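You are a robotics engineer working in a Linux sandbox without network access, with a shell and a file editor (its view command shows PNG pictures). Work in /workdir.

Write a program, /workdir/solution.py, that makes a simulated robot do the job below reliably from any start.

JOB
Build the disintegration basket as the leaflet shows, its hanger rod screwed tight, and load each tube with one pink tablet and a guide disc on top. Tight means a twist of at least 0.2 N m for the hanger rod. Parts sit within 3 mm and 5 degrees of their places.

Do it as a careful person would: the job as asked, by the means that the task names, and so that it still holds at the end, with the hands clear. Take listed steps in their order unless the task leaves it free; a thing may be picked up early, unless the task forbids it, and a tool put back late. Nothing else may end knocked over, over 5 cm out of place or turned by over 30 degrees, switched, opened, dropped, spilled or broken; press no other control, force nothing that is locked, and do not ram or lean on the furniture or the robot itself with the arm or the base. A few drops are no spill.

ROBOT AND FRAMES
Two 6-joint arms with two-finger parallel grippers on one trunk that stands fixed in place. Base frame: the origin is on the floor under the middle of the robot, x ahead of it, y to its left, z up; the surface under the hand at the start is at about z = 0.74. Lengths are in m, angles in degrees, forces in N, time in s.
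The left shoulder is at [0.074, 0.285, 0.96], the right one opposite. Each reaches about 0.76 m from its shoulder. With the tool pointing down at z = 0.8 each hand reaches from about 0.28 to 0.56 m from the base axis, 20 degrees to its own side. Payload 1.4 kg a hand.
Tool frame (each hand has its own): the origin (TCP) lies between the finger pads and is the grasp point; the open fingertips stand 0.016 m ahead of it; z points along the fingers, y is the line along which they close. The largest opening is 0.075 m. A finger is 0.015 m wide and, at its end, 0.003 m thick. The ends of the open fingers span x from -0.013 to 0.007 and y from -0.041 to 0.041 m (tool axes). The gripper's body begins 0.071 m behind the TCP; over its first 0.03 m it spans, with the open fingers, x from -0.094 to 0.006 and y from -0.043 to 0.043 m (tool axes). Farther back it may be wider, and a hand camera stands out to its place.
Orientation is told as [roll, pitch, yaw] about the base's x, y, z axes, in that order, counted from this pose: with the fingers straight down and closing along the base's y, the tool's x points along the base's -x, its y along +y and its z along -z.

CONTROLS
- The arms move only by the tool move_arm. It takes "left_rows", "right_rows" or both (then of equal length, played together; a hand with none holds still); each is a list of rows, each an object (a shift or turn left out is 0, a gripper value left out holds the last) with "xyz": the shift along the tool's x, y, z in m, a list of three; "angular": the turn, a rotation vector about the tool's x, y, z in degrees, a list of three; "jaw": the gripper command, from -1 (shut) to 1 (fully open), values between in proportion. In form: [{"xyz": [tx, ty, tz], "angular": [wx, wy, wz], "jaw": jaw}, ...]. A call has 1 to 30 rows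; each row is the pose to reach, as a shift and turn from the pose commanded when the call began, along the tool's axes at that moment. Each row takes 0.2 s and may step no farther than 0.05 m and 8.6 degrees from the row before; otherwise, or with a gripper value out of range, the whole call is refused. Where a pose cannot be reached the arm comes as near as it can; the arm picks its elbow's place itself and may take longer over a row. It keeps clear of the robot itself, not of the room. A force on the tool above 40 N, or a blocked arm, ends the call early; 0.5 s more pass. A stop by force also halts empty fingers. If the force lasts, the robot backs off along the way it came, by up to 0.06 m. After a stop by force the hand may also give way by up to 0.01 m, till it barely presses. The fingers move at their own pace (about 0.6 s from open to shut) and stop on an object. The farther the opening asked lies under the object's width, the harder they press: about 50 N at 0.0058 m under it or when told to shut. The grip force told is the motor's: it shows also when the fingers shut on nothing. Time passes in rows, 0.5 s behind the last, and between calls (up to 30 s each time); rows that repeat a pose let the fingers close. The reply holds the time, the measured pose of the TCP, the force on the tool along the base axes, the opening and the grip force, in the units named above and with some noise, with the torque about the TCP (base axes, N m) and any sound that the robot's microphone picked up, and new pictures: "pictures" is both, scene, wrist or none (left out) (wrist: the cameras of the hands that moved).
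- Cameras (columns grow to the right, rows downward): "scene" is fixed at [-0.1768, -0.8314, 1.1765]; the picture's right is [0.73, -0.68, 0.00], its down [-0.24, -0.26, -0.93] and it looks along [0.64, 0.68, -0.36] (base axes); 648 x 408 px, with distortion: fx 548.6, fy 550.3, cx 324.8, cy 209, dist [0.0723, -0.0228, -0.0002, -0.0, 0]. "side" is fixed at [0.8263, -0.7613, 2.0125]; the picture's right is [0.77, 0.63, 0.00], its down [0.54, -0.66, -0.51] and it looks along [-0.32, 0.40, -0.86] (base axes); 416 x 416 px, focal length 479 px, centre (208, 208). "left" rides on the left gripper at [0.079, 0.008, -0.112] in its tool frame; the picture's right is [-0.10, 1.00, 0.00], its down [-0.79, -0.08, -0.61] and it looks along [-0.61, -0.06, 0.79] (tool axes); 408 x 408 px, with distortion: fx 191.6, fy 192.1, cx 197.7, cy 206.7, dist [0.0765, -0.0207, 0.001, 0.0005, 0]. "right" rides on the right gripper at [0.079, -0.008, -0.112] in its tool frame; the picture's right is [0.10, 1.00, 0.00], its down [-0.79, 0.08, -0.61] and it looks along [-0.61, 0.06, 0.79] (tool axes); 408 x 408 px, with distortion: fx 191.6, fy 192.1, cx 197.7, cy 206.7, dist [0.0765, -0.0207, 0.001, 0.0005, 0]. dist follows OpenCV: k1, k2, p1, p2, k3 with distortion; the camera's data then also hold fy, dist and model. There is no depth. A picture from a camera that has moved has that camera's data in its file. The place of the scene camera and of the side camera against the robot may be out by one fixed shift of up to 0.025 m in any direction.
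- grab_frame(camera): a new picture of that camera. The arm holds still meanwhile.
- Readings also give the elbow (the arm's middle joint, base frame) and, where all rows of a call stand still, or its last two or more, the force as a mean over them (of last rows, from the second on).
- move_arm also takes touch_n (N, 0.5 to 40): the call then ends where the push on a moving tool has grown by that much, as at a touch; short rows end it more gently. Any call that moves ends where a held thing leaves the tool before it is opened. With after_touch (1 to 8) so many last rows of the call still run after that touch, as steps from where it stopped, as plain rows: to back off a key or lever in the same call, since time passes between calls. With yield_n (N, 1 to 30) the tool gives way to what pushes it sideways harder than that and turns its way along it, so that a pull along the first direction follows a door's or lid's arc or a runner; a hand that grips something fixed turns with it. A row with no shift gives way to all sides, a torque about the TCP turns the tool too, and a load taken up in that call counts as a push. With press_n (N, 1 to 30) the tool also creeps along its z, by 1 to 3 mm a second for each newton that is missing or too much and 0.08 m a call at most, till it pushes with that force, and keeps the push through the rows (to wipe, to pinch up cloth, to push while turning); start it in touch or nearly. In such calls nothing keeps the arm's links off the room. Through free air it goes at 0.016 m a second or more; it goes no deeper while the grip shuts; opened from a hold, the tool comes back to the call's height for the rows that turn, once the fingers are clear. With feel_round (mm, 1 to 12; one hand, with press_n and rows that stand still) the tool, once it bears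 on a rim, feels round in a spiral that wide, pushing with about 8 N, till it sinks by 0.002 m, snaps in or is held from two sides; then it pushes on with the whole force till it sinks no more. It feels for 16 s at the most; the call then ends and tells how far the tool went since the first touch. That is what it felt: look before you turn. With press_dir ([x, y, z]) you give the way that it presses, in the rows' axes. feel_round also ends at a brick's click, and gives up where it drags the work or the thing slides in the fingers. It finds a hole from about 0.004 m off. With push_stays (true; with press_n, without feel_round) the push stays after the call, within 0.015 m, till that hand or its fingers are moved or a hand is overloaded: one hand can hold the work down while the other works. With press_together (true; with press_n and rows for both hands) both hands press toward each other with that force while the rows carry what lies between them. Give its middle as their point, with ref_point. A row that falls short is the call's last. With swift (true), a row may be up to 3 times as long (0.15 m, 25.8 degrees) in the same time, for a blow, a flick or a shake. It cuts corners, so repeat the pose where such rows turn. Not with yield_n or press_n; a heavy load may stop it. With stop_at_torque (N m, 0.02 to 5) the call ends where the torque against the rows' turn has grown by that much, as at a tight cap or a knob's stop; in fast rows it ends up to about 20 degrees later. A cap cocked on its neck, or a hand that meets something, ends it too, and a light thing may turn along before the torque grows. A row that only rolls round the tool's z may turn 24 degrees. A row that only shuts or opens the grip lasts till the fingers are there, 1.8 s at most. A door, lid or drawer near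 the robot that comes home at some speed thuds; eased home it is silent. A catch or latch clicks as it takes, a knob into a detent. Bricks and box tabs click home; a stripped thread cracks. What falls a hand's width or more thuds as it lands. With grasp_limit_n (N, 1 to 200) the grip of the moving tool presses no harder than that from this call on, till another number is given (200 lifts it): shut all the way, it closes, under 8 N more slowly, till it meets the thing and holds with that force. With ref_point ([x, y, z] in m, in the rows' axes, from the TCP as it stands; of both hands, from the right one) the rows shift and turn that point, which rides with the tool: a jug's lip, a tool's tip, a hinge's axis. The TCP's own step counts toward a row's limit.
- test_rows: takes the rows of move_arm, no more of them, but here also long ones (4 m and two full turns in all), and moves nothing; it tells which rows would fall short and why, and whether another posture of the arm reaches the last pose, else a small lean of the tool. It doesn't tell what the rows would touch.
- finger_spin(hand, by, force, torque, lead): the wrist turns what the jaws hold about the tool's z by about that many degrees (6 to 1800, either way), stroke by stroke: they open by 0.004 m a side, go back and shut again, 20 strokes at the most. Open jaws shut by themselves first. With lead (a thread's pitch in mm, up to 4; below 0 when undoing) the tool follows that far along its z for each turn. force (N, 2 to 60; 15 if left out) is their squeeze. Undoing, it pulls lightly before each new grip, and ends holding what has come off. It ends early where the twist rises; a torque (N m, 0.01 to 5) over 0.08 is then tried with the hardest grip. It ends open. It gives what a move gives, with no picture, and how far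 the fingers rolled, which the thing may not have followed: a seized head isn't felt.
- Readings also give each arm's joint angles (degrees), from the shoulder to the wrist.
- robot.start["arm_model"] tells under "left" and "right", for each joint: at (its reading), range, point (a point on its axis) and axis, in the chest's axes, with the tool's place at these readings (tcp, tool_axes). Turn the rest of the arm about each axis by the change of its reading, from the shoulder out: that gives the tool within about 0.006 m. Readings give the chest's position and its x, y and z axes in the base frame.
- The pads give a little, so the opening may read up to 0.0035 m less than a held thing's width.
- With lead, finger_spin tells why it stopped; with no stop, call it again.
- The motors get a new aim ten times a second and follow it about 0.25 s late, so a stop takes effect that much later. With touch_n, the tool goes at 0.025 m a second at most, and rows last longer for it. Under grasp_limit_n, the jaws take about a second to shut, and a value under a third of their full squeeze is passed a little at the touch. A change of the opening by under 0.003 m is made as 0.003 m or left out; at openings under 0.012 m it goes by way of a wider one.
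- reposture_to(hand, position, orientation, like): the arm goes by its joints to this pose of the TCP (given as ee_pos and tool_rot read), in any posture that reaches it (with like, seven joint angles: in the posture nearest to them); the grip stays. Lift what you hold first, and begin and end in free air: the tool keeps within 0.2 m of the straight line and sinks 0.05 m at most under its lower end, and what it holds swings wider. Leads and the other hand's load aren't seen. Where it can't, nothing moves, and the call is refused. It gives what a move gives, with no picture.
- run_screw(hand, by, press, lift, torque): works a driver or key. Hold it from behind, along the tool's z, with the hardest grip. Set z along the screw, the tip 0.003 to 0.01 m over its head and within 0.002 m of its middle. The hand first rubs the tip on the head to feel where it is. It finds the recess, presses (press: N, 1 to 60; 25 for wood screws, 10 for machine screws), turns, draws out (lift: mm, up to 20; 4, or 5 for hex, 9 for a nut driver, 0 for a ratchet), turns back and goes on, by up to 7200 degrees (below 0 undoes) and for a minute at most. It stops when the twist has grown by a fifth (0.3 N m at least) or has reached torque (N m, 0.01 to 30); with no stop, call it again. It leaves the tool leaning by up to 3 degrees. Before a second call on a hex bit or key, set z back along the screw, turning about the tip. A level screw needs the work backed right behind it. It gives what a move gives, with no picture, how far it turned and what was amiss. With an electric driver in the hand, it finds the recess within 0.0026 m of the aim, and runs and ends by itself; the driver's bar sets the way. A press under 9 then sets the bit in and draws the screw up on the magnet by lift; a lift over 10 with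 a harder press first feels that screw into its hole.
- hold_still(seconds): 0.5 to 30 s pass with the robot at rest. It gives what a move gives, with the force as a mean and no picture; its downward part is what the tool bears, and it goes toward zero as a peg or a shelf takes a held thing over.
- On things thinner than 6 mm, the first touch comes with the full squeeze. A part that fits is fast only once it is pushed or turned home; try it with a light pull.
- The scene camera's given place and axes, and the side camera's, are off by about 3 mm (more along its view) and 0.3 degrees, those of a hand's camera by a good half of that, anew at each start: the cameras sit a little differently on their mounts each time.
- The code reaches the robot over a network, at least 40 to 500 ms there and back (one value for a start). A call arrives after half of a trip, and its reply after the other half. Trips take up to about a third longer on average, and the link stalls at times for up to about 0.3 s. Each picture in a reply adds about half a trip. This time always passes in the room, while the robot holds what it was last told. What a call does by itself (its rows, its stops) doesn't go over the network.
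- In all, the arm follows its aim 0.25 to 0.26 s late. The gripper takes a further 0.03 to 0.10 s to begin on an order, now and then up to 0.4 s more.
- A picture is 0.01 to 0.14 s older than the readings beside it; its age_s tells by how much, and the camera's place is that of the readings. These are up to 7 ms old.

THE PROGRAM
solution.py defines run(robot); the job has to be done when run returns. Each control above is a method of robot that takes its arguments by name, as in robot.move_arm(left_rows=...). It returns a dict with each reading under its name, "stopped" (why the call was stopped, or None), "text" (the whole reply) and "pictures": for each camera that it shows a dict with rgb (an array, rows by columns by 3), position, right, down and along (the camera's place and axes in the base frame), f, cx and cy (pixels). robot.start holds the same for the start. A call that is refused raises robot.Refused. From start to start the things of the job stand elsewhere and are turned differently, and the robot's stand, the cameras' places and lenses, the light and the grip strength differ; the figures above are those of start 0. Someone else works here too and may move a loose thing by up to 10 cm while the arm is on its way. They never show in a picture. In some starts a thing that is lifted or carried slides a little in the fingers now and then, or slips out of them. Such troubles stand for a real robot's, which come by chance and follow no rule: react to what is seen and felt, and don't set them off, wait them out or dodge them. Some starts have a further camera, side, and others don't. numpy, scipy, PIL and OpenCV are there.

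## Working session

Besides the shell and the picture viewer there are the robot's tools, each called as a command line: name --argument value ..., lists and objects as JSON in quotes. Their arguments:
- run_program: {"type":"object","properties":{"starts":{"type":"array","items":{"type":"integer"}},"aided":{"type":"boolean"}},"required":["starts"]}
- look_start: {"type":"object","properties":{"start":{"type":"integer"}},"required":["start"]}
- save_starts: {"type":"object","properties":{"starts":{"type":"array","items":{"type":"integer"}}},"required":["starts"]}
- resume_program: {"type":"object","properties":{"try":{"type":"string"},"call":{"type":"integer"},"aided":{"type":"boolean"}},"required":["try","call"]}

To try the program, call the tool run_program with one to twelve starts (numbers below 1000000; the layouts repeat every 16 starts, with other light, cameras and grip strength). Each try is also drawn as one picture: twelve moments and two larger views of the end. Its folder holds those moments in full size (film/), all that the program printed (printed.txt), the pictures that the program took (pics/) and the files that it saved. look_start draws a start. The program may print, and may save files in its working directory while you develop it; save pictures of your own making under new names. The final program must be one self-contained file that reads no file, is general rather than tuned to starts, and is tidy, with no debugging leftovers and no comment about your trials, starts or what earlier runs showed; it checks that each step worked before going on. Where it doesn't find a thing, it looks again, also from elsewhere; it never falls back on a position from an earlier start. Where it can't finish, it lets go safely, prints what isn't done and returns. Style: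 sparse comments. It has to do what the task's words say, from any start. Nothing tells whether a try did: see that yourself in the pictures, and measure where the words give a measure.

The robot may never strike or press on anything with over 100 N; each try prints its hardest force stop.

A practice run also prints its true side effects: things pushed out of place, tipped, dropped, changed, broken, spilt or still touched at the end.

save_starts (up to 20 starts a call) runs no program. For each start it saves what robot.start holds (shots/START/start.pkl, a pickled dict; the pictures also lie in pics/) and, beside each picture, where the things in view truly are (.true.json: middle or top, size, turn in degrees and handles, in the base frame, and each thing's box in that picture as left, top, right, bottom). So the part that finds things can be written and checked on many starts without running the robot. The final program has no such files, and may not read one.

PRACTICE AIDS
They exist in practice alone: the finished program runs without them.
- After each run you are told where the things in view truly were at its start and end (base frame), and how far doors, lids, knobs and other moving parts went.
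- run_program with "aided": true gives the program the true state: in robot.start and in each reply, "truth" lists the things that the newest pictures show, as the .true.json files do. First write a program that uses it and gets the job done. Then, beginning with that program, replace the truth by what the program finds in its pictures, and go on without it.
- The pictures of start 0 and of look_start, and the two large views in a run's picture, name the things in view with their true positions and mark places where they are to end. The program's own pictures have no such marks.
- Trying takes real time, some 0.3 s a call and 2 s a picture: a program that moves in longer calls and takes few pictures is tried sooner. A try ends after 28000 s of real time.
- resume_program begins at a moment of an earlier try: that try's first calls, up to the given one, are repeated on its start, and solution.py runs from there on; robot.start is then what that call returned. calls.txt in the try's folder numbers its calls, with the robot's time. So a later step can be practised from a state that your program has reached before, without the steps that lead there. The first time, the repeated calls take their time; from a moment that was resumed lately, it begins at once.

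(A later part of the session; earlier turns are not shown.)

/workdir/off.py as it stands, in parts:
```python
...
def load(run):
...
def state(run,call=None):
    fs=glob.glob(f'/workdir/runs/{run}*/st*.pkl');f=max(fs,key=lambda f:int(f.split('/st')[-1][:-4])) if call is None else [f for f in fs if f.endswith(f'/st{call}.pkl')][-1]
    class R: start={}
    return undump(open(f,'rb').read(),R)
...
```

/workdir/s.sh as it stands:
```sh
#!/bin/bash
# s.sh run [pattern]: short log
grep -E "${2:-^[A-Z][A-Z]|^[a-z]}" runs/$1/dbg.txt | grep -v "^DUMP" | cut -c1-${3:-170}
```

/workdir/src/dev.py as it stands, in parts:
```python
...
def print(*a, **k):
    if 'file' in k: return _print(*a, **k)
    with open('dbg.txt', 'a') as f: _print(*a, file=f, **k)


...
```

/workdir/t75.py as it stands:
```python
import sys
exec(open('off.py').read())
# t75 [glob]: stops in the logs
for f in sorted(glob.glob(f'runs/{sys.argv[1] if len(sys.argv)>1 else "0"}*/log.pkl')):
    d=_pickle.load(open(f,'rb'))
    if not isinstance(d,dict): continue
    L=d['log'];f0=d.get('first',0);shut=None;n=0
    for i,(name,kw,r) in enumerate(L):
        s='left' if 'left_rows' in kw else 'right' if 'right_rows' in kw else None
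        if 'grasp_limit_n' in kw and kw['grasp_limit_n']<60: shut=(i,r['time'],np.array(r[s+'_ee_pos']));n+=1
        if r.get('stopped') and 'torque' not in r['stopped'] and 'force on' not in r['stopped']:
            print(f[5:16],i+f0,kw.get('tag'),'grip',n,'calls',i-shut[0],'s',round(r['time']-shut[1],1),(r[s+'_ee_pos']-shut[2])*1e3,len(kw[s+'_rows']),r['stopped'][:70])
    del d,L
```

run_program --starts '[44,45,47]' --aided true

```text
start 44: the program ran to its end; ended at 1710 s after 893 calls; force stops 0; side effects: none; picture: runs/039_start44/film.png
truly, at the start (base frame, m): basket tube middle [0.545, 0.225, 0.753], turned 174.0 degrees; pink test tablet middle [0.56, -0.064, 0.743], turned -121.0 degrees; guide disc middle [0.43, -0.283, 0.759], turned -87.0 degrees; basket tube middle [0.298, -0.114, 0.779], turned -154.0 degrees; pink test tablet middle [0.336, -0.183, 0.743], turned -15.0 degrees; guide disc middle [0.433, -0.329, 0.759], turned -87.0 degrees; basket tube middle [0.329, -0.04, 0.779], turned 74.0 degrees; pink test tablet middle [0.272, -0.041, 0.743], turned 34.0 degrees; guide disc middle [0.435, -0.375, 0.759], turned -87.0 degrees; basket tube middle [0.26, 0.008, 0.779], turned 50.0 degrees; pink test tablet middle [0.287, -0.453, 0.743], turned -162.0 degrees; guide disc middle [0.438, -0.421, 0.759], turned -87.0 degrees; basket tube middle [0.54, 0.033, 0.787], turned 106.0 degrees; pink test tablet middle [0.499, -0.22, 0.743], turned 111.0 degrees; guide disc middle [0.44, -0.467, 0.759], turned -87.0 degrees; basket tube middle [0.373, 0.05, 0.779], turned 139.0 degrees
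truly, at the end (base frame, m): basket tube middle [0.423, -0.125, 0.799], turned -85.0 degrees; pink test tablet middle [0.425, -0.099, 0.763], turned -91.0 degrees; guide disc middle [0.476, -0.125, 0.771], turned -87.0 degrees; basket tube middle [0.476, -0.095, 0.799], turned -117.0 degrees; guide disc middle [0.449, -0.141, 0.771], turned -133.0 degrees; basket tube middle [0.477, -0.126, 0.799], turned 55.0 degrees; pink test tablet middle [0.475, -0.126, 0.763], turned -41.0 degrees; guide disc middle [0.476, -0.094, 0.771], turned -8.0 degrees; basket tube middle [0.45, -0.141, 0.799], turned 0.0 degrees; pink test tablet middle [0.451, -0.079, 0.763], turned -31.0 degrees; guide disc middle [0.422, -0.125, 0.771], turned -52.0 degrees; basket tube middle [0.423, -0.094, 0.799], turned 106.0 degrees; guide disc middle [0.449, -0.079, 0.771], turned 64.0 degrees; basket tube middle [0.45, -0.079, 0.799], turned 150.0 degrees; guide disc middle [0.423, -0.094, 0.771], turned -75.0 degrees; top plate middle [0.449, -0.11, 0.845], turned -30.0 degrees
undone []

start 45: the program ran to its end; ended at 1894 s after 960 calls; force stops 0; side effects: none; picture: runs/039_start45/film.png
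truly, at the start (base frame, m): basket tube middle [0.471, 0.216, 0.753], turned 108.0 degrees; pink test tablet middle [0.708, -0.096, 0.743], turned -132.0 degrees; guide disc middle [0.508, -0.092, 0.759], turned -108.0 degrees; basket tube middle [0.419, 0.148, 0.753], turned 90.0 degrees; pink test tablet middle [0.678, 0.042, 0.743], turned -140.0 degrees; guide disc middle [0.494, -0.136, 0.759], turned -108.0 degrees; basket tube middle [0.708, 0.458, 0.779], turned 160.0 degrees; pink test tablet middle [0.385, 0.016, 0.743], turned -55.0 degrees; guide disc middle [0.479, -0.18, 0.759], turned -108.0 degrees; basket tube middle [0.426, 0.233, 0.779], turned 99.0 degrees; pink test tablet middle [0.437, 0.096, 0.743], turned -103.0 degrees; guide disc middle [0.465, -0.224, 0.759], turned -108.0 degrees; basket tube middle [0.384, 0.069, 0.779], turned -24.0 degrees; pink test tablet middle [0.666, 0.093, 0.743], turned 16.0 degrees; guide disc middle [0.451, -0.267, 0.759], turned -108.0 degrees; basket tube middle [0.621, 0.494, 0.779], turned 52.0 degrees
truly, at the end (base frame, m): basket tube middle [0.55, 0.121, 0.799], turned -46.0 degrees; guide disc middle [0.523, 0.106, 0.771], turned -98.0 degrees; basket tube middle [0.549, 0.059, 0.799], turned -6.0 degrees; guide disc middle [0.55, 0.12, 0.771], turned -145.0 degrees; basket tube middle [0.523, 0.075, 0.799], turned 80.0 degrees; guide disc middle [0.576, 0.105, 0.771], turned -138.0 degrees; basket tube middle [0.576, 0.105, 0.799], turned 88.0 degrees; guide disc middle [0.576, 0.074, 0.771], turned -64.0 degrees; basket tube middle [0.576, 0.074, 0.799], turned -55.0 degrees; guide disc middle [0.523, 0.075, 0.771], turned -81.0 degrees; basket tube middle [0.524, 0.106, 0.799], turned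 9.0 degrees; guide disc middle [0.549, 0.058, 0.771], turned -42.0 degrees; top plate middle [0.55, 0.09, 0.845], turned 149.0 degrees; hanger rod middle [0.55, 0.09, 0.829], turned -138.0 degrees; tablet board middle [0.444, -0.192, 0.747], turned -108.0 degrees; drying board middle [0.562, 0.316, 0.749], turned -82.0 degrees
undone []

start 47: the program ran to its end; ended at 1150 s after 491 calls; force stops 0; side effects: db tube3 is still touched; picture: runs/039_start47/film.png
truly, at the start (base frame, m): basket tube middle [0.64, 0.039, 0.779], turned 164.0 degrees; pink test tablet middle [0.452, -0.039, 0.743], turned 4.0 degrees; guide disc middle [0.414, -0.096, 0.759], turned -112.0 degrees; basket tube middle [0.675, 0.292, 0.779], turned 69.0 degrees; pink test tablet middle [0.282, -0.083, 0.743], turned 73.0 degrees; guide disc middle [0.397, -0.138, 0.759], turned -112.0 degrees; basket tube middle [0.728, -0.148, 0.779], turned 127.0 degrees; pink test tablet middle [0.567, -0.164, 0.743], turned -163.0 degrees; guide disc middle [0.379, -0.181, 0.759], turned -112.0 degrees; basket tube middle [0.815, 0.278, 0.779], turned 57.0 degrees; pink test tablet middle [0.353, 0.005, 0.743], turned -47.0 degrees; guide disc middle [0.362, -0.224, 0.759], turned -112.0 degrees; basket tube middle [0.57, 0.107, 0.779], turned 54.0 degrees; pink test tablet middle [0.322, -0.108, 0.749], turned -7.0 degrees; guide disc middle [0.345, -0.266, 0.759], turned -112.0 degrees; basket tube middle [0.586, 0.219, 0.779], turned -37.0 degrees
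truly, at the end (base frame, m): basket tube middle [0.563, -0.035, 0.799], turned 129.0 degrees; pink test tablet middle [0.452, -0.039, 0.743], turned 4.0 degrees; guide disc middle [0.414, -0.096, 0.759], turned -112.0 degrees; basket tube middle [0.572, -0.064, 0.799], turned 39.0 degrees; guide disc middle [0.397, -0.138, 0.759], turned -112.0 degrees; basket tube middle [0.585, -0.012, 0.799], turned 141.0 degrees; guide disc middle [0.379, -0.181, 0.759], turned -112.0 degrees; basket tube middle [0.601, -0.071, 0.89], turned 51.0 degrees; pink test tablet middle [0.353, 0.005, 0.743], turned -47.0 degrees; guide disc middle [0.362, -0.224, 0.759], turned -112.0 degrees; basket tube middle [0.624, -0.05, 0.799], turned 39.0 degrees; guide disc middle [0.345, -0.266, 0.759], turned -112.0 degrees; basket tube middle [0.616, -0.021, 0.799], turned -72.0 degrees; guide disc middle [0.327, -0.309, 0.759], turned -112.0 degrees; top plate middle [0.461, 0.062, 0.753], turned -130.0 degrees; hanger rod middle [0.519, -0.285, 0.804], turned -151.0 degrees
```

```bash
cd /workdir; for r in 039_start44 039_start45; do ./s.sh $r "SETB|FETCH|DRAG"; done; ./s.sh 039_start47; python3 t77.py 039_start44 039_start45; python3 t75.py 039
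```

```text
FETCH tablet [686.35  42.35 743.08] ('left', 14.5, 46, 46) call 57
SETBACK the tube is not where it was call 258
SETBACK the disc has turned in the fingers call 792
calibration 19 [2.3 2.  2.  2.3 2.4 2.4 1.3 1.5 1.6 1.5 2.  2.5 1.4 1.7 1.3 1.  2.  1.5 1.6] [ 0.6  -0.04 -0.79] [array([-0.28, -0.02, -0.52, -2.55, -0.54,  0.47]), array
tube [(0.64, 826, 275, 777), (0.6, 686, 290, 777), (0.52, 735, -152, 778), (0.52, 596, 216, 778), (0.5, 649, 36, 777), (0.37, 580, 105, 778), (0.22, 849, 283, 755)]
top plate [(0.86, 469, 61, 748)]
rod [(0.77, 524, -287, 760), (0.22, 730, -401, 759), (0.22, 318, -200, 760)]
tablet [(0.87, 361, 5, 744), (0.86, 574, -166, 743), (0.86, 460, -40, 743), (0.84, 289, -83, 745), (0.81, 321, -180, 759), (0.79, 329, -108, 750)]
disc [(0.96, 350, -266, 759), (0.96, 421, -96, 759), (0.93, 368, -224, 759), (0.93, 403, -139, 759), (0.92, 333, -309, 760), (0.89, 386, -181, 759), (0.31, 324, -177, 758
TUBE 5 [826.42 274.99 778.81] None call 38
FETCH tube [826.42 274.99 778.81] None call 38
DRAG tube [826.42 274.99 778.81] 0 inf ()
SETBACK the tube cannot be reached call 38
tube [(0.73, 686, 290, 777), (0.67, 649, 37, 778), (0.65, 596, 217, 778), (0.64, 735, -152, 778), (0.56, 579, 105, 778), (0.63, 827, 275, 777), (0.24, 851, 283, 751), (0.
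top plate [(0.92, 469, 61, 748)]
rod [(0.74, 525, -287, 759), (0.3, 785, -376, 761), (0.25, 312, -218, 761)]
tablet [(0.99, 574, -166, 744), (0.93, 460, -40, 744), (0.9, 321, -180, 758), (0.88, 289, -83, 745), (0.85, 329, -108, 750), (0.82, 361, 4, 744)]
disc [(0.96, 350, -266, 760), (0.95, 385, -182, 759), (0.94, 403, -139, 759), (0.94, 332, -309, 760), (0.93, 368, -224, 759), (0.91, 421, -97, 759), (0.28, 234, -58, 744)
TUBE 5 [826.53 275.46 778.9 ] None call 55
FETCH tube [826.53 275.46 778.9 ] None call 55
DRAG tube [826.53 275.46 778.9 ] 0 inf ()
SETBACK the tube cannot be reached call 55
tube [(0.68, 686, 290, 778), (0.62, 579, 105, 778), (0.6, 734, -151, 778), (0.6, 648, 37, 778), (0.59, 595, 217, 778), (0.61, 826, 275, 777), (0.26, 852, 277, 752), (0.25
top plate [(0.91, 468, 61, 749)]
rod [(0.7, 525, -287, 759), (0.25, 343, -222, 761), (0.19, 281, -290, 760)]
tablet [(0.93, 329, -108, 751), (0.92, 574, -166, 743), (0.9, 321, -180, 758), (0.89, 289, -83, 745), (0.88, 460, -40, 744), (0.79, 361, 5, 745)]
disc [(0.95, 368, -224, 760), (0.94, 350, -266, 760), (0.94, 333, -309, 759), (0.92, 385, -182, 760), (0.88, 403, -139, 759), (0.85, 421, -96, 759), (0.31, 320, -177, 759
TUBE 5 [578.73 105.05 778.94] ('right', 5.5, True, 45, 45) call 71
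TUBE 0 [595.46 216.58 778.8 ] ('left', 7.6, True, 50, 50) call 107
TUBE 3 [685.52 289.86 778.77] ('left', 5.6, True, 45, 45) call 143
TUBE 2 [648.46  36.79 778.85] ('left', 6.2, True, 45, 45) call 197
TUBE 1 [ 734.18 -151.49  779.  ] ('right', 8.7, True, 50, 50) call 240
TUBE 4 [825.79 274.68 778.93] None call 276
DRAG tube [825.79 274.68 778.93] 0 inf ()
FETCH tube [825.79 274.68 778.93] ('left', 19.3, 77, 20) call 276
SETBACK the tube is not where it was call 280
tube [(0.62, 827, 275, 777), (0.24, 850, 281, 753)]
top plate [(0.91, 469, 61, 748)]
rod [(0.74, 524, -287, 759), (0.31, 293, -265, 761), (0.28, 784, -376, 761)]
tablet [(0.97, 459, -40, 744), (0.96, 574, -166, 743), (0.86, 329, -109, 750), (0.86, 321, -180, 758), (0.77, 289, -84, 744), (0.74, 361, 5, 744)]
disc [(0.93, 403, -139, 759), (0.92, 368, -224, 760), (0.92, 385, -182, 759), (0.89, 421, -97, 759), (0.89, 350, -267, 760), (0.86, 333, -309, 759), (0.33, 323, -176, 757
TUBE 4 [826.58 275.12 778.82] None call 297
FETCH tube [826.58 275.12 778.82] None call 297
DRAG tube [826.58 275.12 778.82] 0 inf ()
SETBACK the tube cannot be reached call 297
tube [(0.25, 854, 277, 752), (0.65, 825, 275, 778)]
top plate [(0.94, 468, 61, 749)]
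rod [(0.72, 525, -287, 759), (0.34, 791, -373, 760), (0.26, 719, -381, 761)]
tablet [(0.97, 574, -166, 743), (0.96, 289, -83, 745), (0.91, 321, -180, 759), (0.89, 460, -40, 744), (0.87, 361, 5, 744), (0.84, 329, -109, 750)]
disc [(0.96, 403, -139, 759), (0.95, 333, -309, 759), (0.94, 385, -182, 760), (0.91, 350, -266, 760), (0.91, 368, -224, 760), (0.88, 421, -96, 759), (0.29, 319, -177, 759
tube [(0.25, 849, 276, 758), (0.65, 826, 275, 777)]
top plate [(0.95, 468, 61, 749)]
rod [(0.7, 525, -287, 759), (0.27, 339, -231, 759), (0.24, 382, -127, 760)]
tablet [(0.95, 574, -166, 743), (0.92, 361, 5, 744), (0.89, 460, -40, 744), (0.88, 289, -83, 745), (0.83, 328, -109, 750), (0.83, 321, -180, 758)]
disc [(0.9, 332, -309, 759), (0.89, 368, -224, 760), (0.88, 403, -139, 759), (0.88, 385, -182, 759), (0.88, 421, -96, 759), (0.85, 350, -266, 760), (0.17, 321, -176, 758)
TUBE 4 [848.81 276.29 758.63] None call 330
FETCH tube [848.81 276.29 758.63] None call 330
DRAG tube [848.81 276.29 758.63] 0 inf ()
SETBACK the tube cannot be reached call 330
tube [(0.58, 827, 276, 776), (0.24, 854, 279, 750)]
top plate [(0.92, 468, 61, 749)]
rod [(0.7, 525, -287, 759), (0.29, 286, -278, 759), (0.27, 792, -367, 760)]
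tablet [(0.95, 321, -180, 758), (0.94, 574, -166, 743), (0.93, 289, -83, 745), (0.91, 460, -40, 744), (0.88, 328, -109, 750), (0.79, 361, 5, 744)]
disc [(0.97, 403, -139, 759), (0.93, 333, -309, 759), (0.93, 350, -267, 760), (0.91, 385, -182, 759), (0.9, 368, -224, 760), (0.85, 421, -97, 759), (0.3, 320, -177, 758),
TUBE 4 [826.66 276.   778.88] None call 346
FETCH tube [826.66 276.   778.88] ('left', 19.9, 78, 16) call 346
SETBACK the tube is not where it was call 348
tube [(0.27, 852, 279, 753), (0.58, 826, 275, 777)]
top plate [(0.92, 468, 61, 749)]
rod [(0.71, 524, -287, 760), (0.31, 305, -235, 761), (0.28, 331, -172, 761)]
tablet [(0.95, 459, -40, 744), (0.94, 574, -166, 744), (0.93, 321, -180, 758), (0.9, 328, -109, 751), (0.85, 289, -83, 745), (0.74, 361, 5, 745)]
disc [(0.96, 350, -267, 760), (0.96, 385, -182, 759), (0.95, 367, -224, 760), (0.92, 403, -139, 759), (0.9, 332, -309, 760), (0.88, 421, -96, 759), (0.26, 319, -176, 758)
tube [(0.58, 826, 276, 777), (0.17, 849, 285, 754)]
top plate [(0.92, 468, 61, 749)]
rod [(0.7, 525, -287, 759), (0.22, 303, -240, 760), (0.15, 360, -181, 760)]
tablet [(0.96, 328, -108, 751), (0.95, 459, -40, 744), (0.93, 574, -166, 743), (0.91, 289, -83, 745), (0.85, 321, -180, 758), (0.74, 361, 5, 745)]
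disc [(0.9, 368, -224, 759), (0.9, 403, -139, 759), (0.87, 385, -182, 759), (0.87, 421, -96, 759), (0.85, 350, -267, 759), (0.83, 332, -309, 760), (0.2, 321, -176, 758)]
TUBE 4 [826.32 275.58 778.92] None call 384
DRAG tube [826.32 275.58 778.92] 0 inf ()
FETCH tube [826.32 275.58 778.92] ('left', 19.6, 77, 19) call 384
TUBE 4 [ 229.42 -158.68  752.25] ('right', 3.4, False, 15, 15) call 409
TUBE 4 [ 229.42 -158.68  752.25] ('right', 9.6, True, 35, 55) call 432
SETBACK the lower plate is not in its place call 448
tube [(0.54, 223, -160, 755)]
top plate [(0.91, 469, 61, 749)]
rod [(0.77, 525, -287, 759), (0.34, 782, -374, 760), (0.26, 290, -272, 761)]
tablet [(0.95, 574, -166, 744), (0.9, 321, -180, 759), (0.9, 459, -40, 744), (0.9, 328, -108, 751), (0.88, 289, -83, 746), (0.81, 361, 4, 745)]
disc [(0.97, 385, -181, 760), (0.96, 367, -224, 760), (0.93, 333, -309, 759), (0.92, 350, -266, 760), (0.9, 403, -139, 760), (0.88, 421, -96, 759), (0.29, 321, -176, 759)
TUBE 4 [ 223.06 -160.43  752.76] ('right', 11.0, True, 35, 55) call 473
SETBACK the lower plate is not in its place call 491
039_start44
   T(2,2,763;0) D(1,1,771;0)
   T(-1,-1,763;0) D(0,0,771;0)
   T(1,0,763;0) D(0,0,771;0)
   T(1,1,763;0) D(-1,0,771;0)
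   T(1,-3,763;0) T(2,-5,763;0)
   D(-1,0,771;0)
039_start45
   T(-3,0,763;0) D(-1,0,771;0)
   T(2,-1,763;0) D(0,-1,771;0)
   T(0,-1,763;0) D(0,0,771;0)
   T(2,-1,763;0) D(0,-1,771;0)
   T(1,0,763;0) D(0,0,771;0)
   T(2,-3,763;0) D(0,0,771;0)
```

View /workdir/runs/039_start47/film.png

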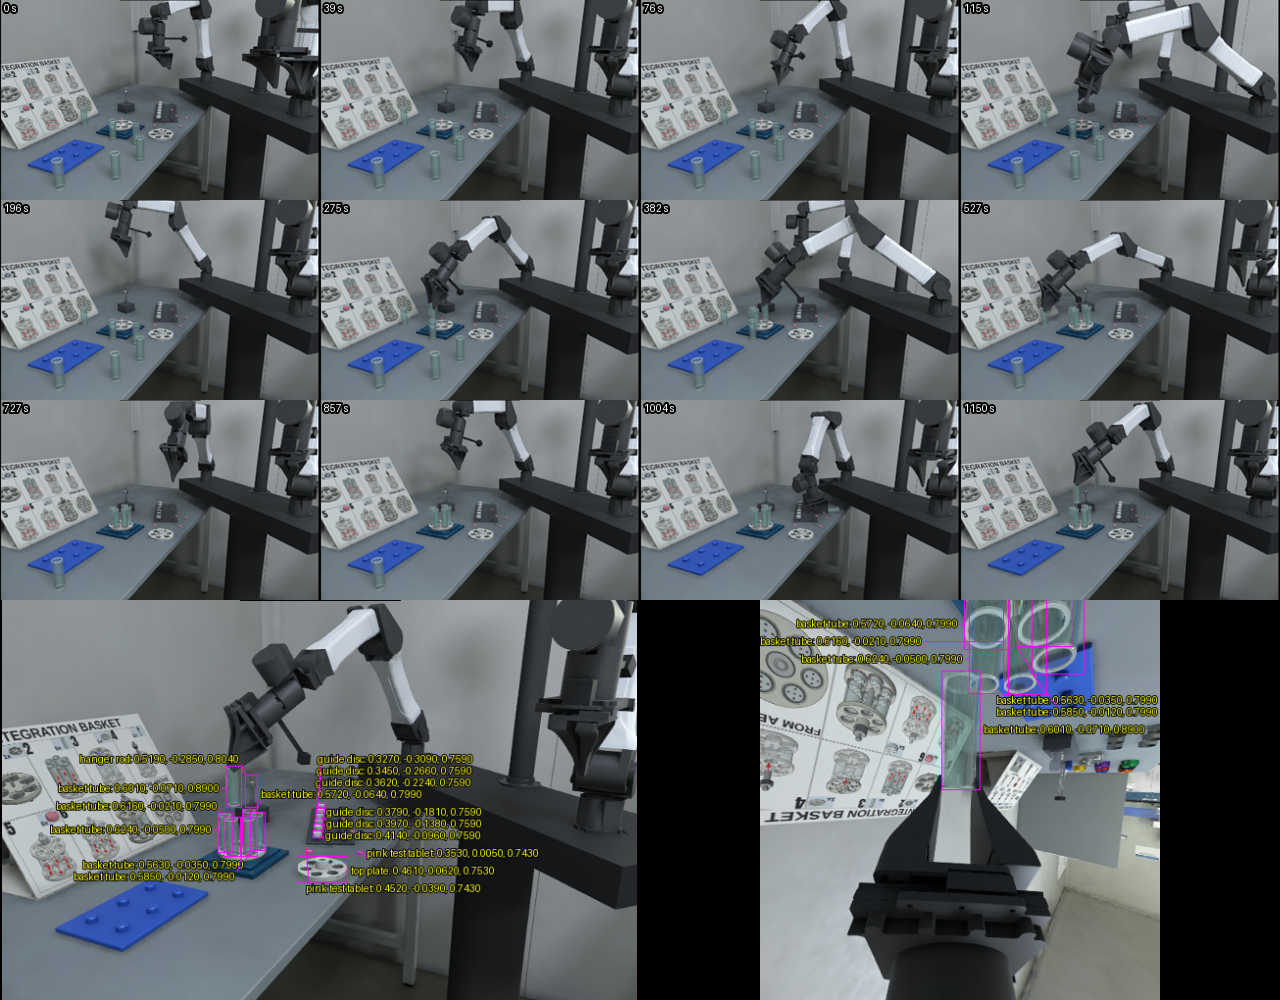

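```bash
cd /workdir; grep -v glide runs/039_start45/dbg.txt | grep -B7 -A3 "SETBACK" | cut -c1-150; echo; grep -v glide runs/039_start47/dbg.txt | grep -A32 "call 384" | cut -c1-150 | tail -34;  grep -v glide runs/039_start47/dbg.txt | tail -8 | cut -c1-150
```

```text
  load [28.    0.36] [ 0.29  0.04 -0.17] [ 0.17 -0.43 -0.14]
  sunk 7.4
  tube 0.83 20 [-0.31  0.24 -0.82] [-0.  0. -0.]
DUMP 256
TUBE 0 [736.97 473.76 760.76] ('left', 10.0, False, 44, 60) call 256
  go left 2 5 0 [710. 456. 796.] [ 13.  82.  23.  32.  -7. -20.]
  sight tube 0.0 0 [0. 0. 0.] 0.0
SETBACK the tube is not where it was call 258
DUMP 258
  go left 1 -75 -25 [314. 343. 980.] [ 9.  8. 97. 76. -0. -0.]
  go left 1 -75 -25 [306. 221. 980.] [-17.   8.  97.  76.   0.   0.]
--
  sight disc 0.93 26 [-0.16  0.01 -0.23] -0.2
  sight disc 0.82 23 [-0.02 -0.49 -0.3 ] -0.1
  tips 5.199406194903745 [ 0.41  0.58 -0.04]
  width 0.0192 34.4
  go right 2 0 0 [557.  55. 894.] [ 31.  60.  41.  43. -26. -30.]
  load 0.08 [0.07 1.65 0.05] [-0.82 -7.87  1.02]
  top plate 0.95 175 [-0.33 -0.16 -0.91] [ 0.02  0.09 -0.7 ]
SETBACK the disc has turned in the fingers call 792
DUMP 792
  go right 5 4 -1 [376.  13. 806.] [ 45.  29. 115.   1.   0.  -0.]
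  load 0.07 [-0.61 -1.3  -0.24] [ 0.23  8.23 -0.24]

DRAG tube [826.32 275.58 778.92] 0 inf ()
FETCH tube [826.32 275.58 778.92] ('left', 19.6, 77, 19) call 384
  go left 1 -34 -11 [813. 277. 854.] [ -1.  85.  28. -10.   3.   1.]
  sight tube 0.15 9 [-0.39 -0.21 -1.41] 1.2
  sight tube 0.31 29 [ 0.16  0.46 -1.87] 2.6
  tips 62.43643881010235 [-0.49 -0.85 -5.81]
  width 0.0224 25.6
  go left 44 4 -1 [ 265. -155.  801.] [-55.  63.  54.  59.  19. -54.]
  slid 25 43 [ 0.08 -1.47 -7.56] [ 0.58  0.77 -1.14]
  load [43.    0.57] [ 0.08 -1.47 -7.56] [ 0.58  0.77 -1.14]
  slid 40 42 [ 0.05  0.29 -0.67] [-0.03  0.01  0.7 ]
  load [40.    0.53] [-0.   -0.13 -0.17] [ 0.09  0.13 -0.13]
DUMP 409
TUBE 4 [ 229.42 -158.68  752.25] ('right', 3.4, False, 15, 15) call 409
  go left 1 -25 -8 [ 230.  400. 1000.] [ 30.  -6. 106.  80.   0.   0.]
  go right 1 -14 -5 [ 258. -159.  796.] [ 27.  30. 118.  46.  -7.  26.]
  sight tube 0.56 54 [-0.39  1.89  0.02] 1.8
  sight tube 0.56 54 [0.23 0.45 0.05] 1.4
  tips 30.531164177022887 [ 0.19 -0.07 -0.57]
  width 0.0248 26.3
  go right 1 1 -3 [ 244. -134.  796.] [ 47.  32. 114.  49.   3. -12.]
  slid 45 47 [ 0.12 -0.71 -0.94] [ 0.04  0.34 -0.35]
  load [45.    0.62] [ 0.11 -0.51 -0.93] [ 0.07  0.69 -0.4 ]
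  slid 47 49 [ 0.13 -0.31 -0.2 ] [-0.05 -0.38  0.08]
  load [47.    0.64] [ 0.07 -0.22 -0.12] [-0.01 -0.28 -0.03]
DUMP 432
TUBE 4 [ 229.42 -158.68  752.25] ('right', 9.6, True, 35, 55) call 432
  go right 1 -6 -3 [ 250. -122.  795.] [49. 53. 89. 73.  6. -9.]
  sight tube 0.68 65 [-1.57  1.25  0.01] 1.5
  sight tube 0.66 63 [ 0.23 -0.21  0.  ] 1.1
  tips 29.349164467983574 [ 0.02 -0.03 -0.41]
  width 0.0244 21.3
  go right 25 7 0 [603. -75. 931.] [27. 37. 83.  8. 18. 13.]
  slid 26 26 [-0.39 -1.16  0.17] [ 0.79  0.78 -1.18]
  tips 29.92484806495981 [0.17 0.24 0.47]
  width 0.0248 20.8
  go right 25 6 0 [602. -75. 931.] [27. 37. 82.  9. 18. 13.]
  slid 20 23 [-0.86  0.5   0.12] [-0.27  1.32  0.41]
  load [20.    0.26] [-0.72  0.18  0.07] [-0.01  1.12  0.03]
  lower plate 0.3 8 [ 0.39 -0.6   0.43] [ 0.01 -0.02 -0.06]
SETBACK the lower plate is not in its place call 491
DUMP 491
```

```bash
cd /workdir; grep -E "DISC|touch|stir|eased" runs/039_start44/dbg.txt runs/039_start45/dbg.txt -h | awk '/DISC/{printf "\n%s %s %s %s | ", $1,$2,$(NF-3),$(NF-2)} /touch|stir|eased/{match($0,/\] -?[0-9.]+ \[/); printf "%s%s ", substr($1,1,1), substr($0,RSTART+2,RLENGTH-4)}'; python3 t78.py 039_start44 039_start45 | cut -c1-130
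```

```text
DISC 4 0, 0) | t5.1 s3.2 s2.7 s-0.3 e-0.3 
DISC 3 0, 0) | t4.5 s1.5 s-0.4 e-0.1 
DISC 2 30, 30) | t2.4 s-0.4 s-0.7 e-0.6 
DISC 5 0, 0) | t2.4 s0.1 s0.3 e0.2 
DISC 0 0, 0) | t4.3 s0.7 s-0.0 e0.0 
DISC 1 30, 30) | t2.8 s0.5 s-0.2 e-0.1 
DISC 1 30, 30) | t3.3 s-0.1 s-0.6 e-0.4 
DISC 2 35, 35) | t3.0 s0.4 s0.3 e0.4 
DISC 0 35, 35) | t-1.3 s-1.8 s-1.7 e-1.5 
DISC 3 43, 43) | 
DISC 4 28, 28) | t2.2 s-0.8 s-0.9 e-0.7 
DISC 3 43, 43) | t4.3 s6.0 s4.6 s1.8 s-0.5 e-0.0 
DISC 5 38, 38) | t0.3 s-0.6 s-0.9 e-0.6 039_start44
   703 4 r L1 move [0.5 0.5 0.1] F [-3. -2. -0.] w19.2 -2:841/1 -1:841/0 0:771/0
   736 3 r L2 move [-0.3 -0.6  0. ] F [-3. -1.  1.] w19.2 -2:841/2 -1:841/2 0:771/0
   769 2 r L29 move [0.5 1.8 0. ] F [-2. -2.  3.] w19.2 -2:842/1 -1:842/1 0:771/0
   805 5 r L2 move [-0.2  0.4  0. ] F [-1. -1.  1.] w19.2 -2:841/3 -1:842/3 0:771/0
   856 0 r L1 move [-0.4  0.   0.2] F [-2. -2. -1.] w19.2 -2:842/2 -1:842/2 0:771/0
   888 1 r L33 move [ 2.5  1.9 -0.3] F [-2. -2.  2.] w19.2 
039_start45
   705 1 l L30 move [ 0.6 -0.5  0.2] F [-4.  1.  1.] w19.4 -2:841/0 -1:841/0 0:771/0
   735 2 r L34 move [0.6 0.6 0.8] F [-4. -3.  0.] w19.4 -2:841/2 -1:842/2 0:771/0
   764 0 l L38 move [1.9 0.3 0.6] F [-7.  1.  0.] w19.2 -2:844/2 -1:844/2 0:842/29 1:838/23 9:771/0
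   844 4 l L28 move [ 1.2 -0.6  0.1] F [-3.  1.  1.] w19.2 -2:841/0 -1:841/0 0:771/0
   879 3 r L44 move [1.6 0.4 2.2] F [-3. -2. -1.] w19.2 3:771/0
   944 5 l L39 move [ 1.4 -0.1 -0.2] F [-0.  1.  2.] w19.2 -2:845/2 -1:845/2 0:838/31 10:771/0
```

```bash
cd /workdir; grep -v glide runs/039_start45/dbg.txt | grep -E "^DISC|sight disc|tips|load|top plate|touch|eased" | awk '/^DISC/{on=1} on' | cut -c1-110 | head -70; python3 t84.py 039_start45 039_start44
```

```text
DISC 1 [515.52 -92.2  758.87] ('left', 7.3, True, 30, 30) call 683
  sight disc 1.0 28 [ 0.12  0.56 -0.29] -0.3
  sight disc 0.96 27 [-0.59 -0.53 -0.09] -0.0
  tips 4.792704646889269 [-0.12  0.2  -0.44]
  load 0.15 [0.07 0.12 0.4 ] [-0.4  -0.07  0.23]
  top plate 0.9 165 [-0.82  0.47 -0.98] [ 0.03  0.14 -0.89]
  load 0.12 [ 0.31 -0.21 -0.11] [-0.07 -0.5   0.04]
  top plate 0.77 107 [-0.44  0.64 -1.21] [ 0.04 -0.01 -0.7 ]
  touch [ 0.84 -0.78 -1.27] 3.3 [(525, 105, 845, 0)]
  eased [-0.29 -0.6  -4.92] -0.4 [(524, 106, 841, 0)]
  top plate 0.62 69 [ 0.55 -0.55 -1.5 ] [ 0.    0.09 -1.17]
DISC 2 [ 458.34 -267.54  758.99] ('right', 8.1, True, 35, 35) call 708
  sight disc 0.93 26 [ 0.17 -0.01  0.2 ] 0.1
  sight disc 0.86 24 [-0.29  0.2  -0.41] -0.1
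  tips 5.129620893153798 [ 0.36  0.26 -0.1 ]
  load 0.21 [ 0.11 -0.07 -0.24] [-0.16 -1.94  0.12]
  top plate 0.91 168 [-0.63 -0.39 -0.91] [-0.05  0.03 -0.96]
  load 0.11 [-0.24 -0.2   0.17] [ 0.32 -0.34 -0.21]
  top plate 0.81 118 [-0.43 -0.38 -1.  ] [ 0.03  0.07 -0.86]
  touch [-1.04  0.35 -1.86] 3.0 [(523, 75, 844, 2)]
  eased [-0.73  0.6  -4.48] 0.4 [(523, 75, 842, 2)]
  top plate 0.68 69 [ 0.26  0.03 -0.82] [-0.34  0.19 -0.9 ]
DISC 0 [ 501.17 -136.09  758.8 ] ('left', 10.0, True, 35, 35) call 738
  sight disc 1.0 28 [ 0.14 -0.48  0.51] 0.2
  sight disc 1.0 28 [-0.33  0.45 -0.88] -0.4
  tips 5.3876372424586885 [0.6  0.06 0.13]
  load 0.16 [-0.26  0.76 -0.02] [ 0.26  1.2  -0.19]
  top plate 0.89 165 [ 0.3   0.66 -0.88] [-0.04  0.11 -0.78]
  load 0.15 [ 0.02 -0.19 -0.07] [-0.04  0.35  0.03]
  top plate 0.56 80 [ 0.47  1.   -0.68] [-0.23 -0.21 -0.96]
  touch [ 0.39 -0.81 -2.96] -1.3 [(551, 120, 844, 1)]
  eased [ 0.11 -1.27 -3.04] -1.5 [(551, 120, 844, 2)]
  top plate 0.65 140 [ 0.58  0.81 -0.48] [-0.14 -0.15 -0.06]
  top plate 0.78 152 [-0.71  0.81 -1.15] [ 0.07  0.04 -0.57]
  top plate 0.81 158 [-0.61  0.58 -0.88] [ 0.05  0.06 -0.59]
  top plate 0.67 50 [ 0.1  -0.28 -1.05] [ 0.09  0.13 -0.71]
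DISC 3 [ 472.76 -223.67  758.92] ('right', 12.2, True, 43, 43) call 776
  sight disc 0.93 26 [-0.16  0.01 -0.23] -0.2
  sight disc 0.82 23 [-0.02 -0.49 -0.3 ] -0.1
  tips 5.199406194903745 [ 0.41  0.58 -0.04]
  load 0.08 [0.07 1.65 0.05] [-0.82 -7.87  1.02]
  top plate 0.95 175 [-0.33 -0.16 -0.91] [ 0.02  0.09 -0.7 ]
  load 0.07 [-0.61 -1.3  -0.24] [ 0.23  8.23 -0.24]
  load 0.06 [ 0.48  0.33 -0.23] [ 0.5   0.29 -0.47]
  top plate 0.75 48 [ 0.69  0.3  -1.99] [ 0.1   0.   -0.66]
DISC 4 [376.5   14.86 744.9 ] ('left', 9.9, True, 28, 28) call 821
  sight disc 1.0 28 [-0.1  -0.3   0.13] 0.1
  sight disc 1.0 28 [-0.02  0.44 -0.38] -0.0
  tips 5.449844842060315 [ 0.2  -0.61  0.2 ]
  top plate 0.71 146 [ 0.54  0.35 -0.35] [-0.15 -0.11 -0.71]
  top plate 0.73 144 [-0.2   0.17 -0.97] [-0.13 -0.12 -0.75]
  touch [-0.09 -0.13 -2.22] 2.2 [(577, 73, 844, 0)]
  eased [-0.42 -0.6  -5.11] -0.7 [(577, 73, 841, 0)]
  top plate 0.66 65 [ 0.54  0.23 -1.16] [ 0.06 -0.09 -1.49]
DISC 3 [ 444.16 -311.07  758.82] ('right', 13.9, True, 43, 43) call 847
  sight disc 1.0 28 [-0.05 -0.24 -0.05] -0.0
  sight disc 0.93 26 [-0.14 -0.23 -0.29] 0.1
  tips 5.5544456064457695 [0.33 0.43 0.33]
  load 0.02 [-0.09 -0.42 -0.55] [-0.68  0.89  0.61]
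  top plate 0.95 173 [-0.42 -0.09 -1.15] [-0.07  0.1  -0.73]
  load 0.04 [-0.1  -0.54 -0.66] [-0.74  0.81  0.67]
  top plate 0.88 145 [-0.79  0.5  -0.83] [-0.03  0.06 -0.6 ]
  touch [ 0.74 -0.41 -1.39] 4.3 []
  eased [ 0.64 -0.32 -5.68] -0.0 []
  top plate 0.6 130 [ 0.72 -0.78 -0.77] [ 0.07 -0.02  0.67]
DISC 5 [ 486.84 -179.77  758.9 ] ('left', 15.2, True, 38, 38) call 882
  sight disc 1.0 28 [ 0.72 -0.83  1.05] 0.5
  sight disc 1.0 28 [-0.94  0.72 -1.25] -0.4
  tips 5.11885140153009 [ 0.25 -0.98 -0.14]
  load 0.15 [-0.35  0.76  0.44] [-0.05  0.36  0.04]
039_start45
   693 l L30 before [ 1.9 -0.2  0.4] shut [ 1.8 -0.9  0.3] up [ 1.5 -0.4 -0.1] over lid [2.3 0.5 0.1]
   722 r L35 before [ 1.1 -1.1 -0.2] shut [ 0.7 -1.1  0.2] up [ 1.3 -0.3 -0.6] over lid [ 0.8  0.2 -0.2]
   751 l L36 before [ 0.9 -1.2 -0.1] shut [ 1.1 -1.1  3.6] up [0.  0.3 3.1] over lid [ 0.7 -0.5  3.4]
   789 r L43 before [0.2 0.6 0.1] shut [ 0.1 -0.5 -0.4] up [-0.1  0.6 -1.1] over lid [-0.8 -0.7 -1.1]
   831 l L27 before [ 1.1 -0.4 -0.4] shut [ 2.1 -0.1  0.6] up [ 2.2  0.5 -0.6] over lid [1.8 1.1 0.3]
   860 r L43 before [-0.   0.9 -0.3] shut [-0.4  0.8 -0.5] up [ 0.4  0.6 -1.1] over lid [-0.9 -1.3 -1. ]
   908 l L38 before [-0.1  2.2 -0.1] shut [1.8 1.4 3.5] up [1.2 0.3 3.7] over lid [ 2.  -0.4  3.9]
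039_start44
   687 r L0 before [ 6.  1. -1.] shut [ 6.9  1.7 -0. ] up [ 6.8  1.9 -1.4] over lid [ 7.   0.7 -1.1]
   719 r L1 before [ 6.2 -0.7 -1. ] shut [ 4.5  0.5 -0.8] up [ 4.7  0.6 -1.2] over lid [ 5.8 -1.  -1.2]
   749 r L30 before [0.1 0.7 0.4] shut [1.1 1.7 1.2] up [1.5 0.6 0.7] over lid [3.5 1.  1. ]
   784 r L0 before [ 5.4 -1.4 -0.2] shut [ 5.9  0.3 -0.1] up [ 5.6  0.1 -0.8] over lid [ 8.1  1.3 -0.6]
   819 r L0 before [ 5.1 -1.3 -0.8] shut [ 4.8 -0.3  0.4] up [ 5.2 -0.5 -0.5] over lid [9.  1.3 0.4]
   873 r L30 before [] shut [] up [] over lid 
```

```bash
cd /workdir; cat > t86.py <<'EOF'
import sys,gc
exec(open('off.py').read())
# hand movement while the jaws close, per kind
for run in sys.argv[1:]:
    job=state(run);d=_pickle.load(open(glob.glob(f'/workdir/runs/{run}*/log.pkl')[-1],'rb'));L=d['log'];out=[]
    for i,(n,kw,rep) in enumerate(L):
        for side in('left','right'):
            if kw.get(side+'_rows') and kw.get('grasp_limit_n')==40:
                prev=next(r for _,_,r in L[i-1::-1] if side+'_ee_pos' in r)
                out.append('%s%s F%s>%s'%(side[0],((np.array(rep[side+'_ee_pos'])-prev[side+'_ee_pos'])*1e3).round(1),np.round(prev[side+'_wrist_force']).astype(int),np.round(rep[side+'_wrist_force']).astype(int)))
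    print(run);print('\n'.join('   '+o for o in out))
    del d,L;gc.collect()
EOF
python3 t86.py 039_start45 039_start44 038_start85; sed 's/ \+/ /g' runs/039_start45/dbg.txt | awk '/^DISC/{on=1} on' | grep -B1 " tips" | grep glide | cut -c1-150
```

```text
039_start45
   l[ 0.5 -0.4  0.1] F[-2  2  1]>[-1  2  0]
   r[ 0.3  0.1 -0.4] F[1 0 2]>[ 1 -1  1]
   l[-0.2  0.1 -3.7] F[0 0 1]>[-1  0  1]
   r[0.8 1.  0.5] F[-2  0 -1]>[0 1 0]
   l[ 0.1  0.4 -1. ] F[0 0 1]>[-2  1  0]
   r[0.3 0.  0.1] F[0 0 1]>[-1  1  0]
   l[-0.6  0.9 -3.6] F[1 1 0]>[ 2 -1  1]
039_start44
   r[ 0.1  0.2 -1. ] F[0 0 0]>[2 0 2]
   r[ 1.6  0.6 -0.2] F[-2 -1  1]>[0 0 1]
   r[-1.1  0.2 -0.8] F[1 0 0]>[0 0 0]
   r[0.1 0.4 0. ] F[0 0 1]>[1 0 2]
   r[-0.2  0.  -1.2] F[0 1 0]>[2 0 2]
   r[ 0.   0.7 -1.5] F[ 0 -1  1]>[0 0 1]
038_start85
   r[-0.2  0.2 -0.4] F[0 1 0]>[-3  1  0]
   r[ 0.2 -0.6 -1.4] F[0 0 0]>[-3  1  1]
   r[ 0.5  0.2 -0.5] F[-1  0  0]>[-2  1  1]
   r[1.6 0.8 0.3] F[-1  1  0]>[-1 -1  1]
   r[0.4 0.1 0. ] F[-1  1  0]>[-2  1  1]
   r[ 0.3  1.4 -0.5] F[-6 -1  2]>[-2 -1  1]
 glide [-0.12 0.2 -0.44 -0.03 0.16 -0.03] lead [ 1.79 2.75 -3.59 0. 0. 0. ] 0.24 [-2.0, 2.3, 0.9] 
 glide [ 0.36 0.26 -0.1 -0.02 0.17 -0.28] lead [-1.49 2.85 -1. 0. 0. 0. ] 0.3 [0.7, 0.0, 1.7] 
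 glide [ 0.6 0.06 0.13 -0.19 -0.19 -0.14] lead [ 1.78 4.68 -5.78 0. 0. 0. ] 0.3 [0.0, -0.3, 1.3] 
 glide [ 0.41 0.58 -0.04 -0.03 0.02 -0.06] lead [-0.88 0.96 -0.96 0. 0. 0. ] 0.0 [-2.4, -0.5, -1.1] 
 glide [ 0.2 -0.61 0.2 0.25 0.01 -0.13] lead [ 1.53 3.37 -3.03 0.48 0.26 0.13] 0.3 [0.4, 0.1, 0.9] 
 glide [ 0.33 0.43 0.33 -0.38 0.04 -0.12] lead [-1.67 -0.05 -0.92 0. 0. 0. ] 0.03 [-0.2, 0.0, 1.4] 
 glide [ 0.25 -0.98 -0.14 -0.13 -0.04 -0.24] lead [-0.83 0.57 -4.28 0. 0. 0. ] 0.02 [0.7, 0.6, -0.2] 
```

```bash
cd /workdir; ./s.sh 039_start45 "^tube|^TUBE|FETCH|SETB|DRAG" 200 | head -24
```

```text
tube [(0.7, 716, 459, 778), (0.7, 629, 495, 778), (0.54, 427, 148, 752), (0.54, 434, 234, 779), (0.47, 392, 70, 778), (0.28, 653, 509, 753), (0.28, 479, 217, 752), (0.25, 737, 476, 754)]
tube [(0.76, 629, 495, 778), (0.72, 717, 459, 777), (0.61, 434, 234, 779), (0.52, 427, 148, 752), (0.47, 392, 70, 778), (0.26, 737, 474, 759), (0.26, 479, 216, 752)]
FETCH tablet [686.35  42.35 743.08] ('left', 14.5, 46, 46) call 57
TUBE 5 [433.97 233.64 778.86] ('left', 3.3, True, 35, 35) call 85
TUBE 4 [392.3  69.5 778.8] ('left', 6.1, True, 40, 40) call 114
TUBE 1 [628.66 495.16 778.92] ('left', 3.5, True, 35, 35) call 145
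TUBE 2 [717.1  459.12 778.99] ('left', 8.6, True, 50, 50) call 175
TUBE 3 [426.8 148.2 752.7] ('left', 5.3, False, 29, 60) call 204
TUBE 3 [377.93 150.   779.  ] ('left', 5.7, True, 40, 40) call 226
TUBE 0 [736.97 473.76 760.76] ('left', 10.0, False, 44, 60) call 256
SETBACK the tube is not where it was call 258
tube [(0.44, 479, 217, 751)]
TUBE 0 [478.83 216.89 750.88] ('left', 5.5, False, 29, 60) call 275
TUBE 0 [377.94 165.   779.  ] ('left', 5.5, True, 40, 40) call 298
SETBACK the disc has turned in the fingers call 792
```

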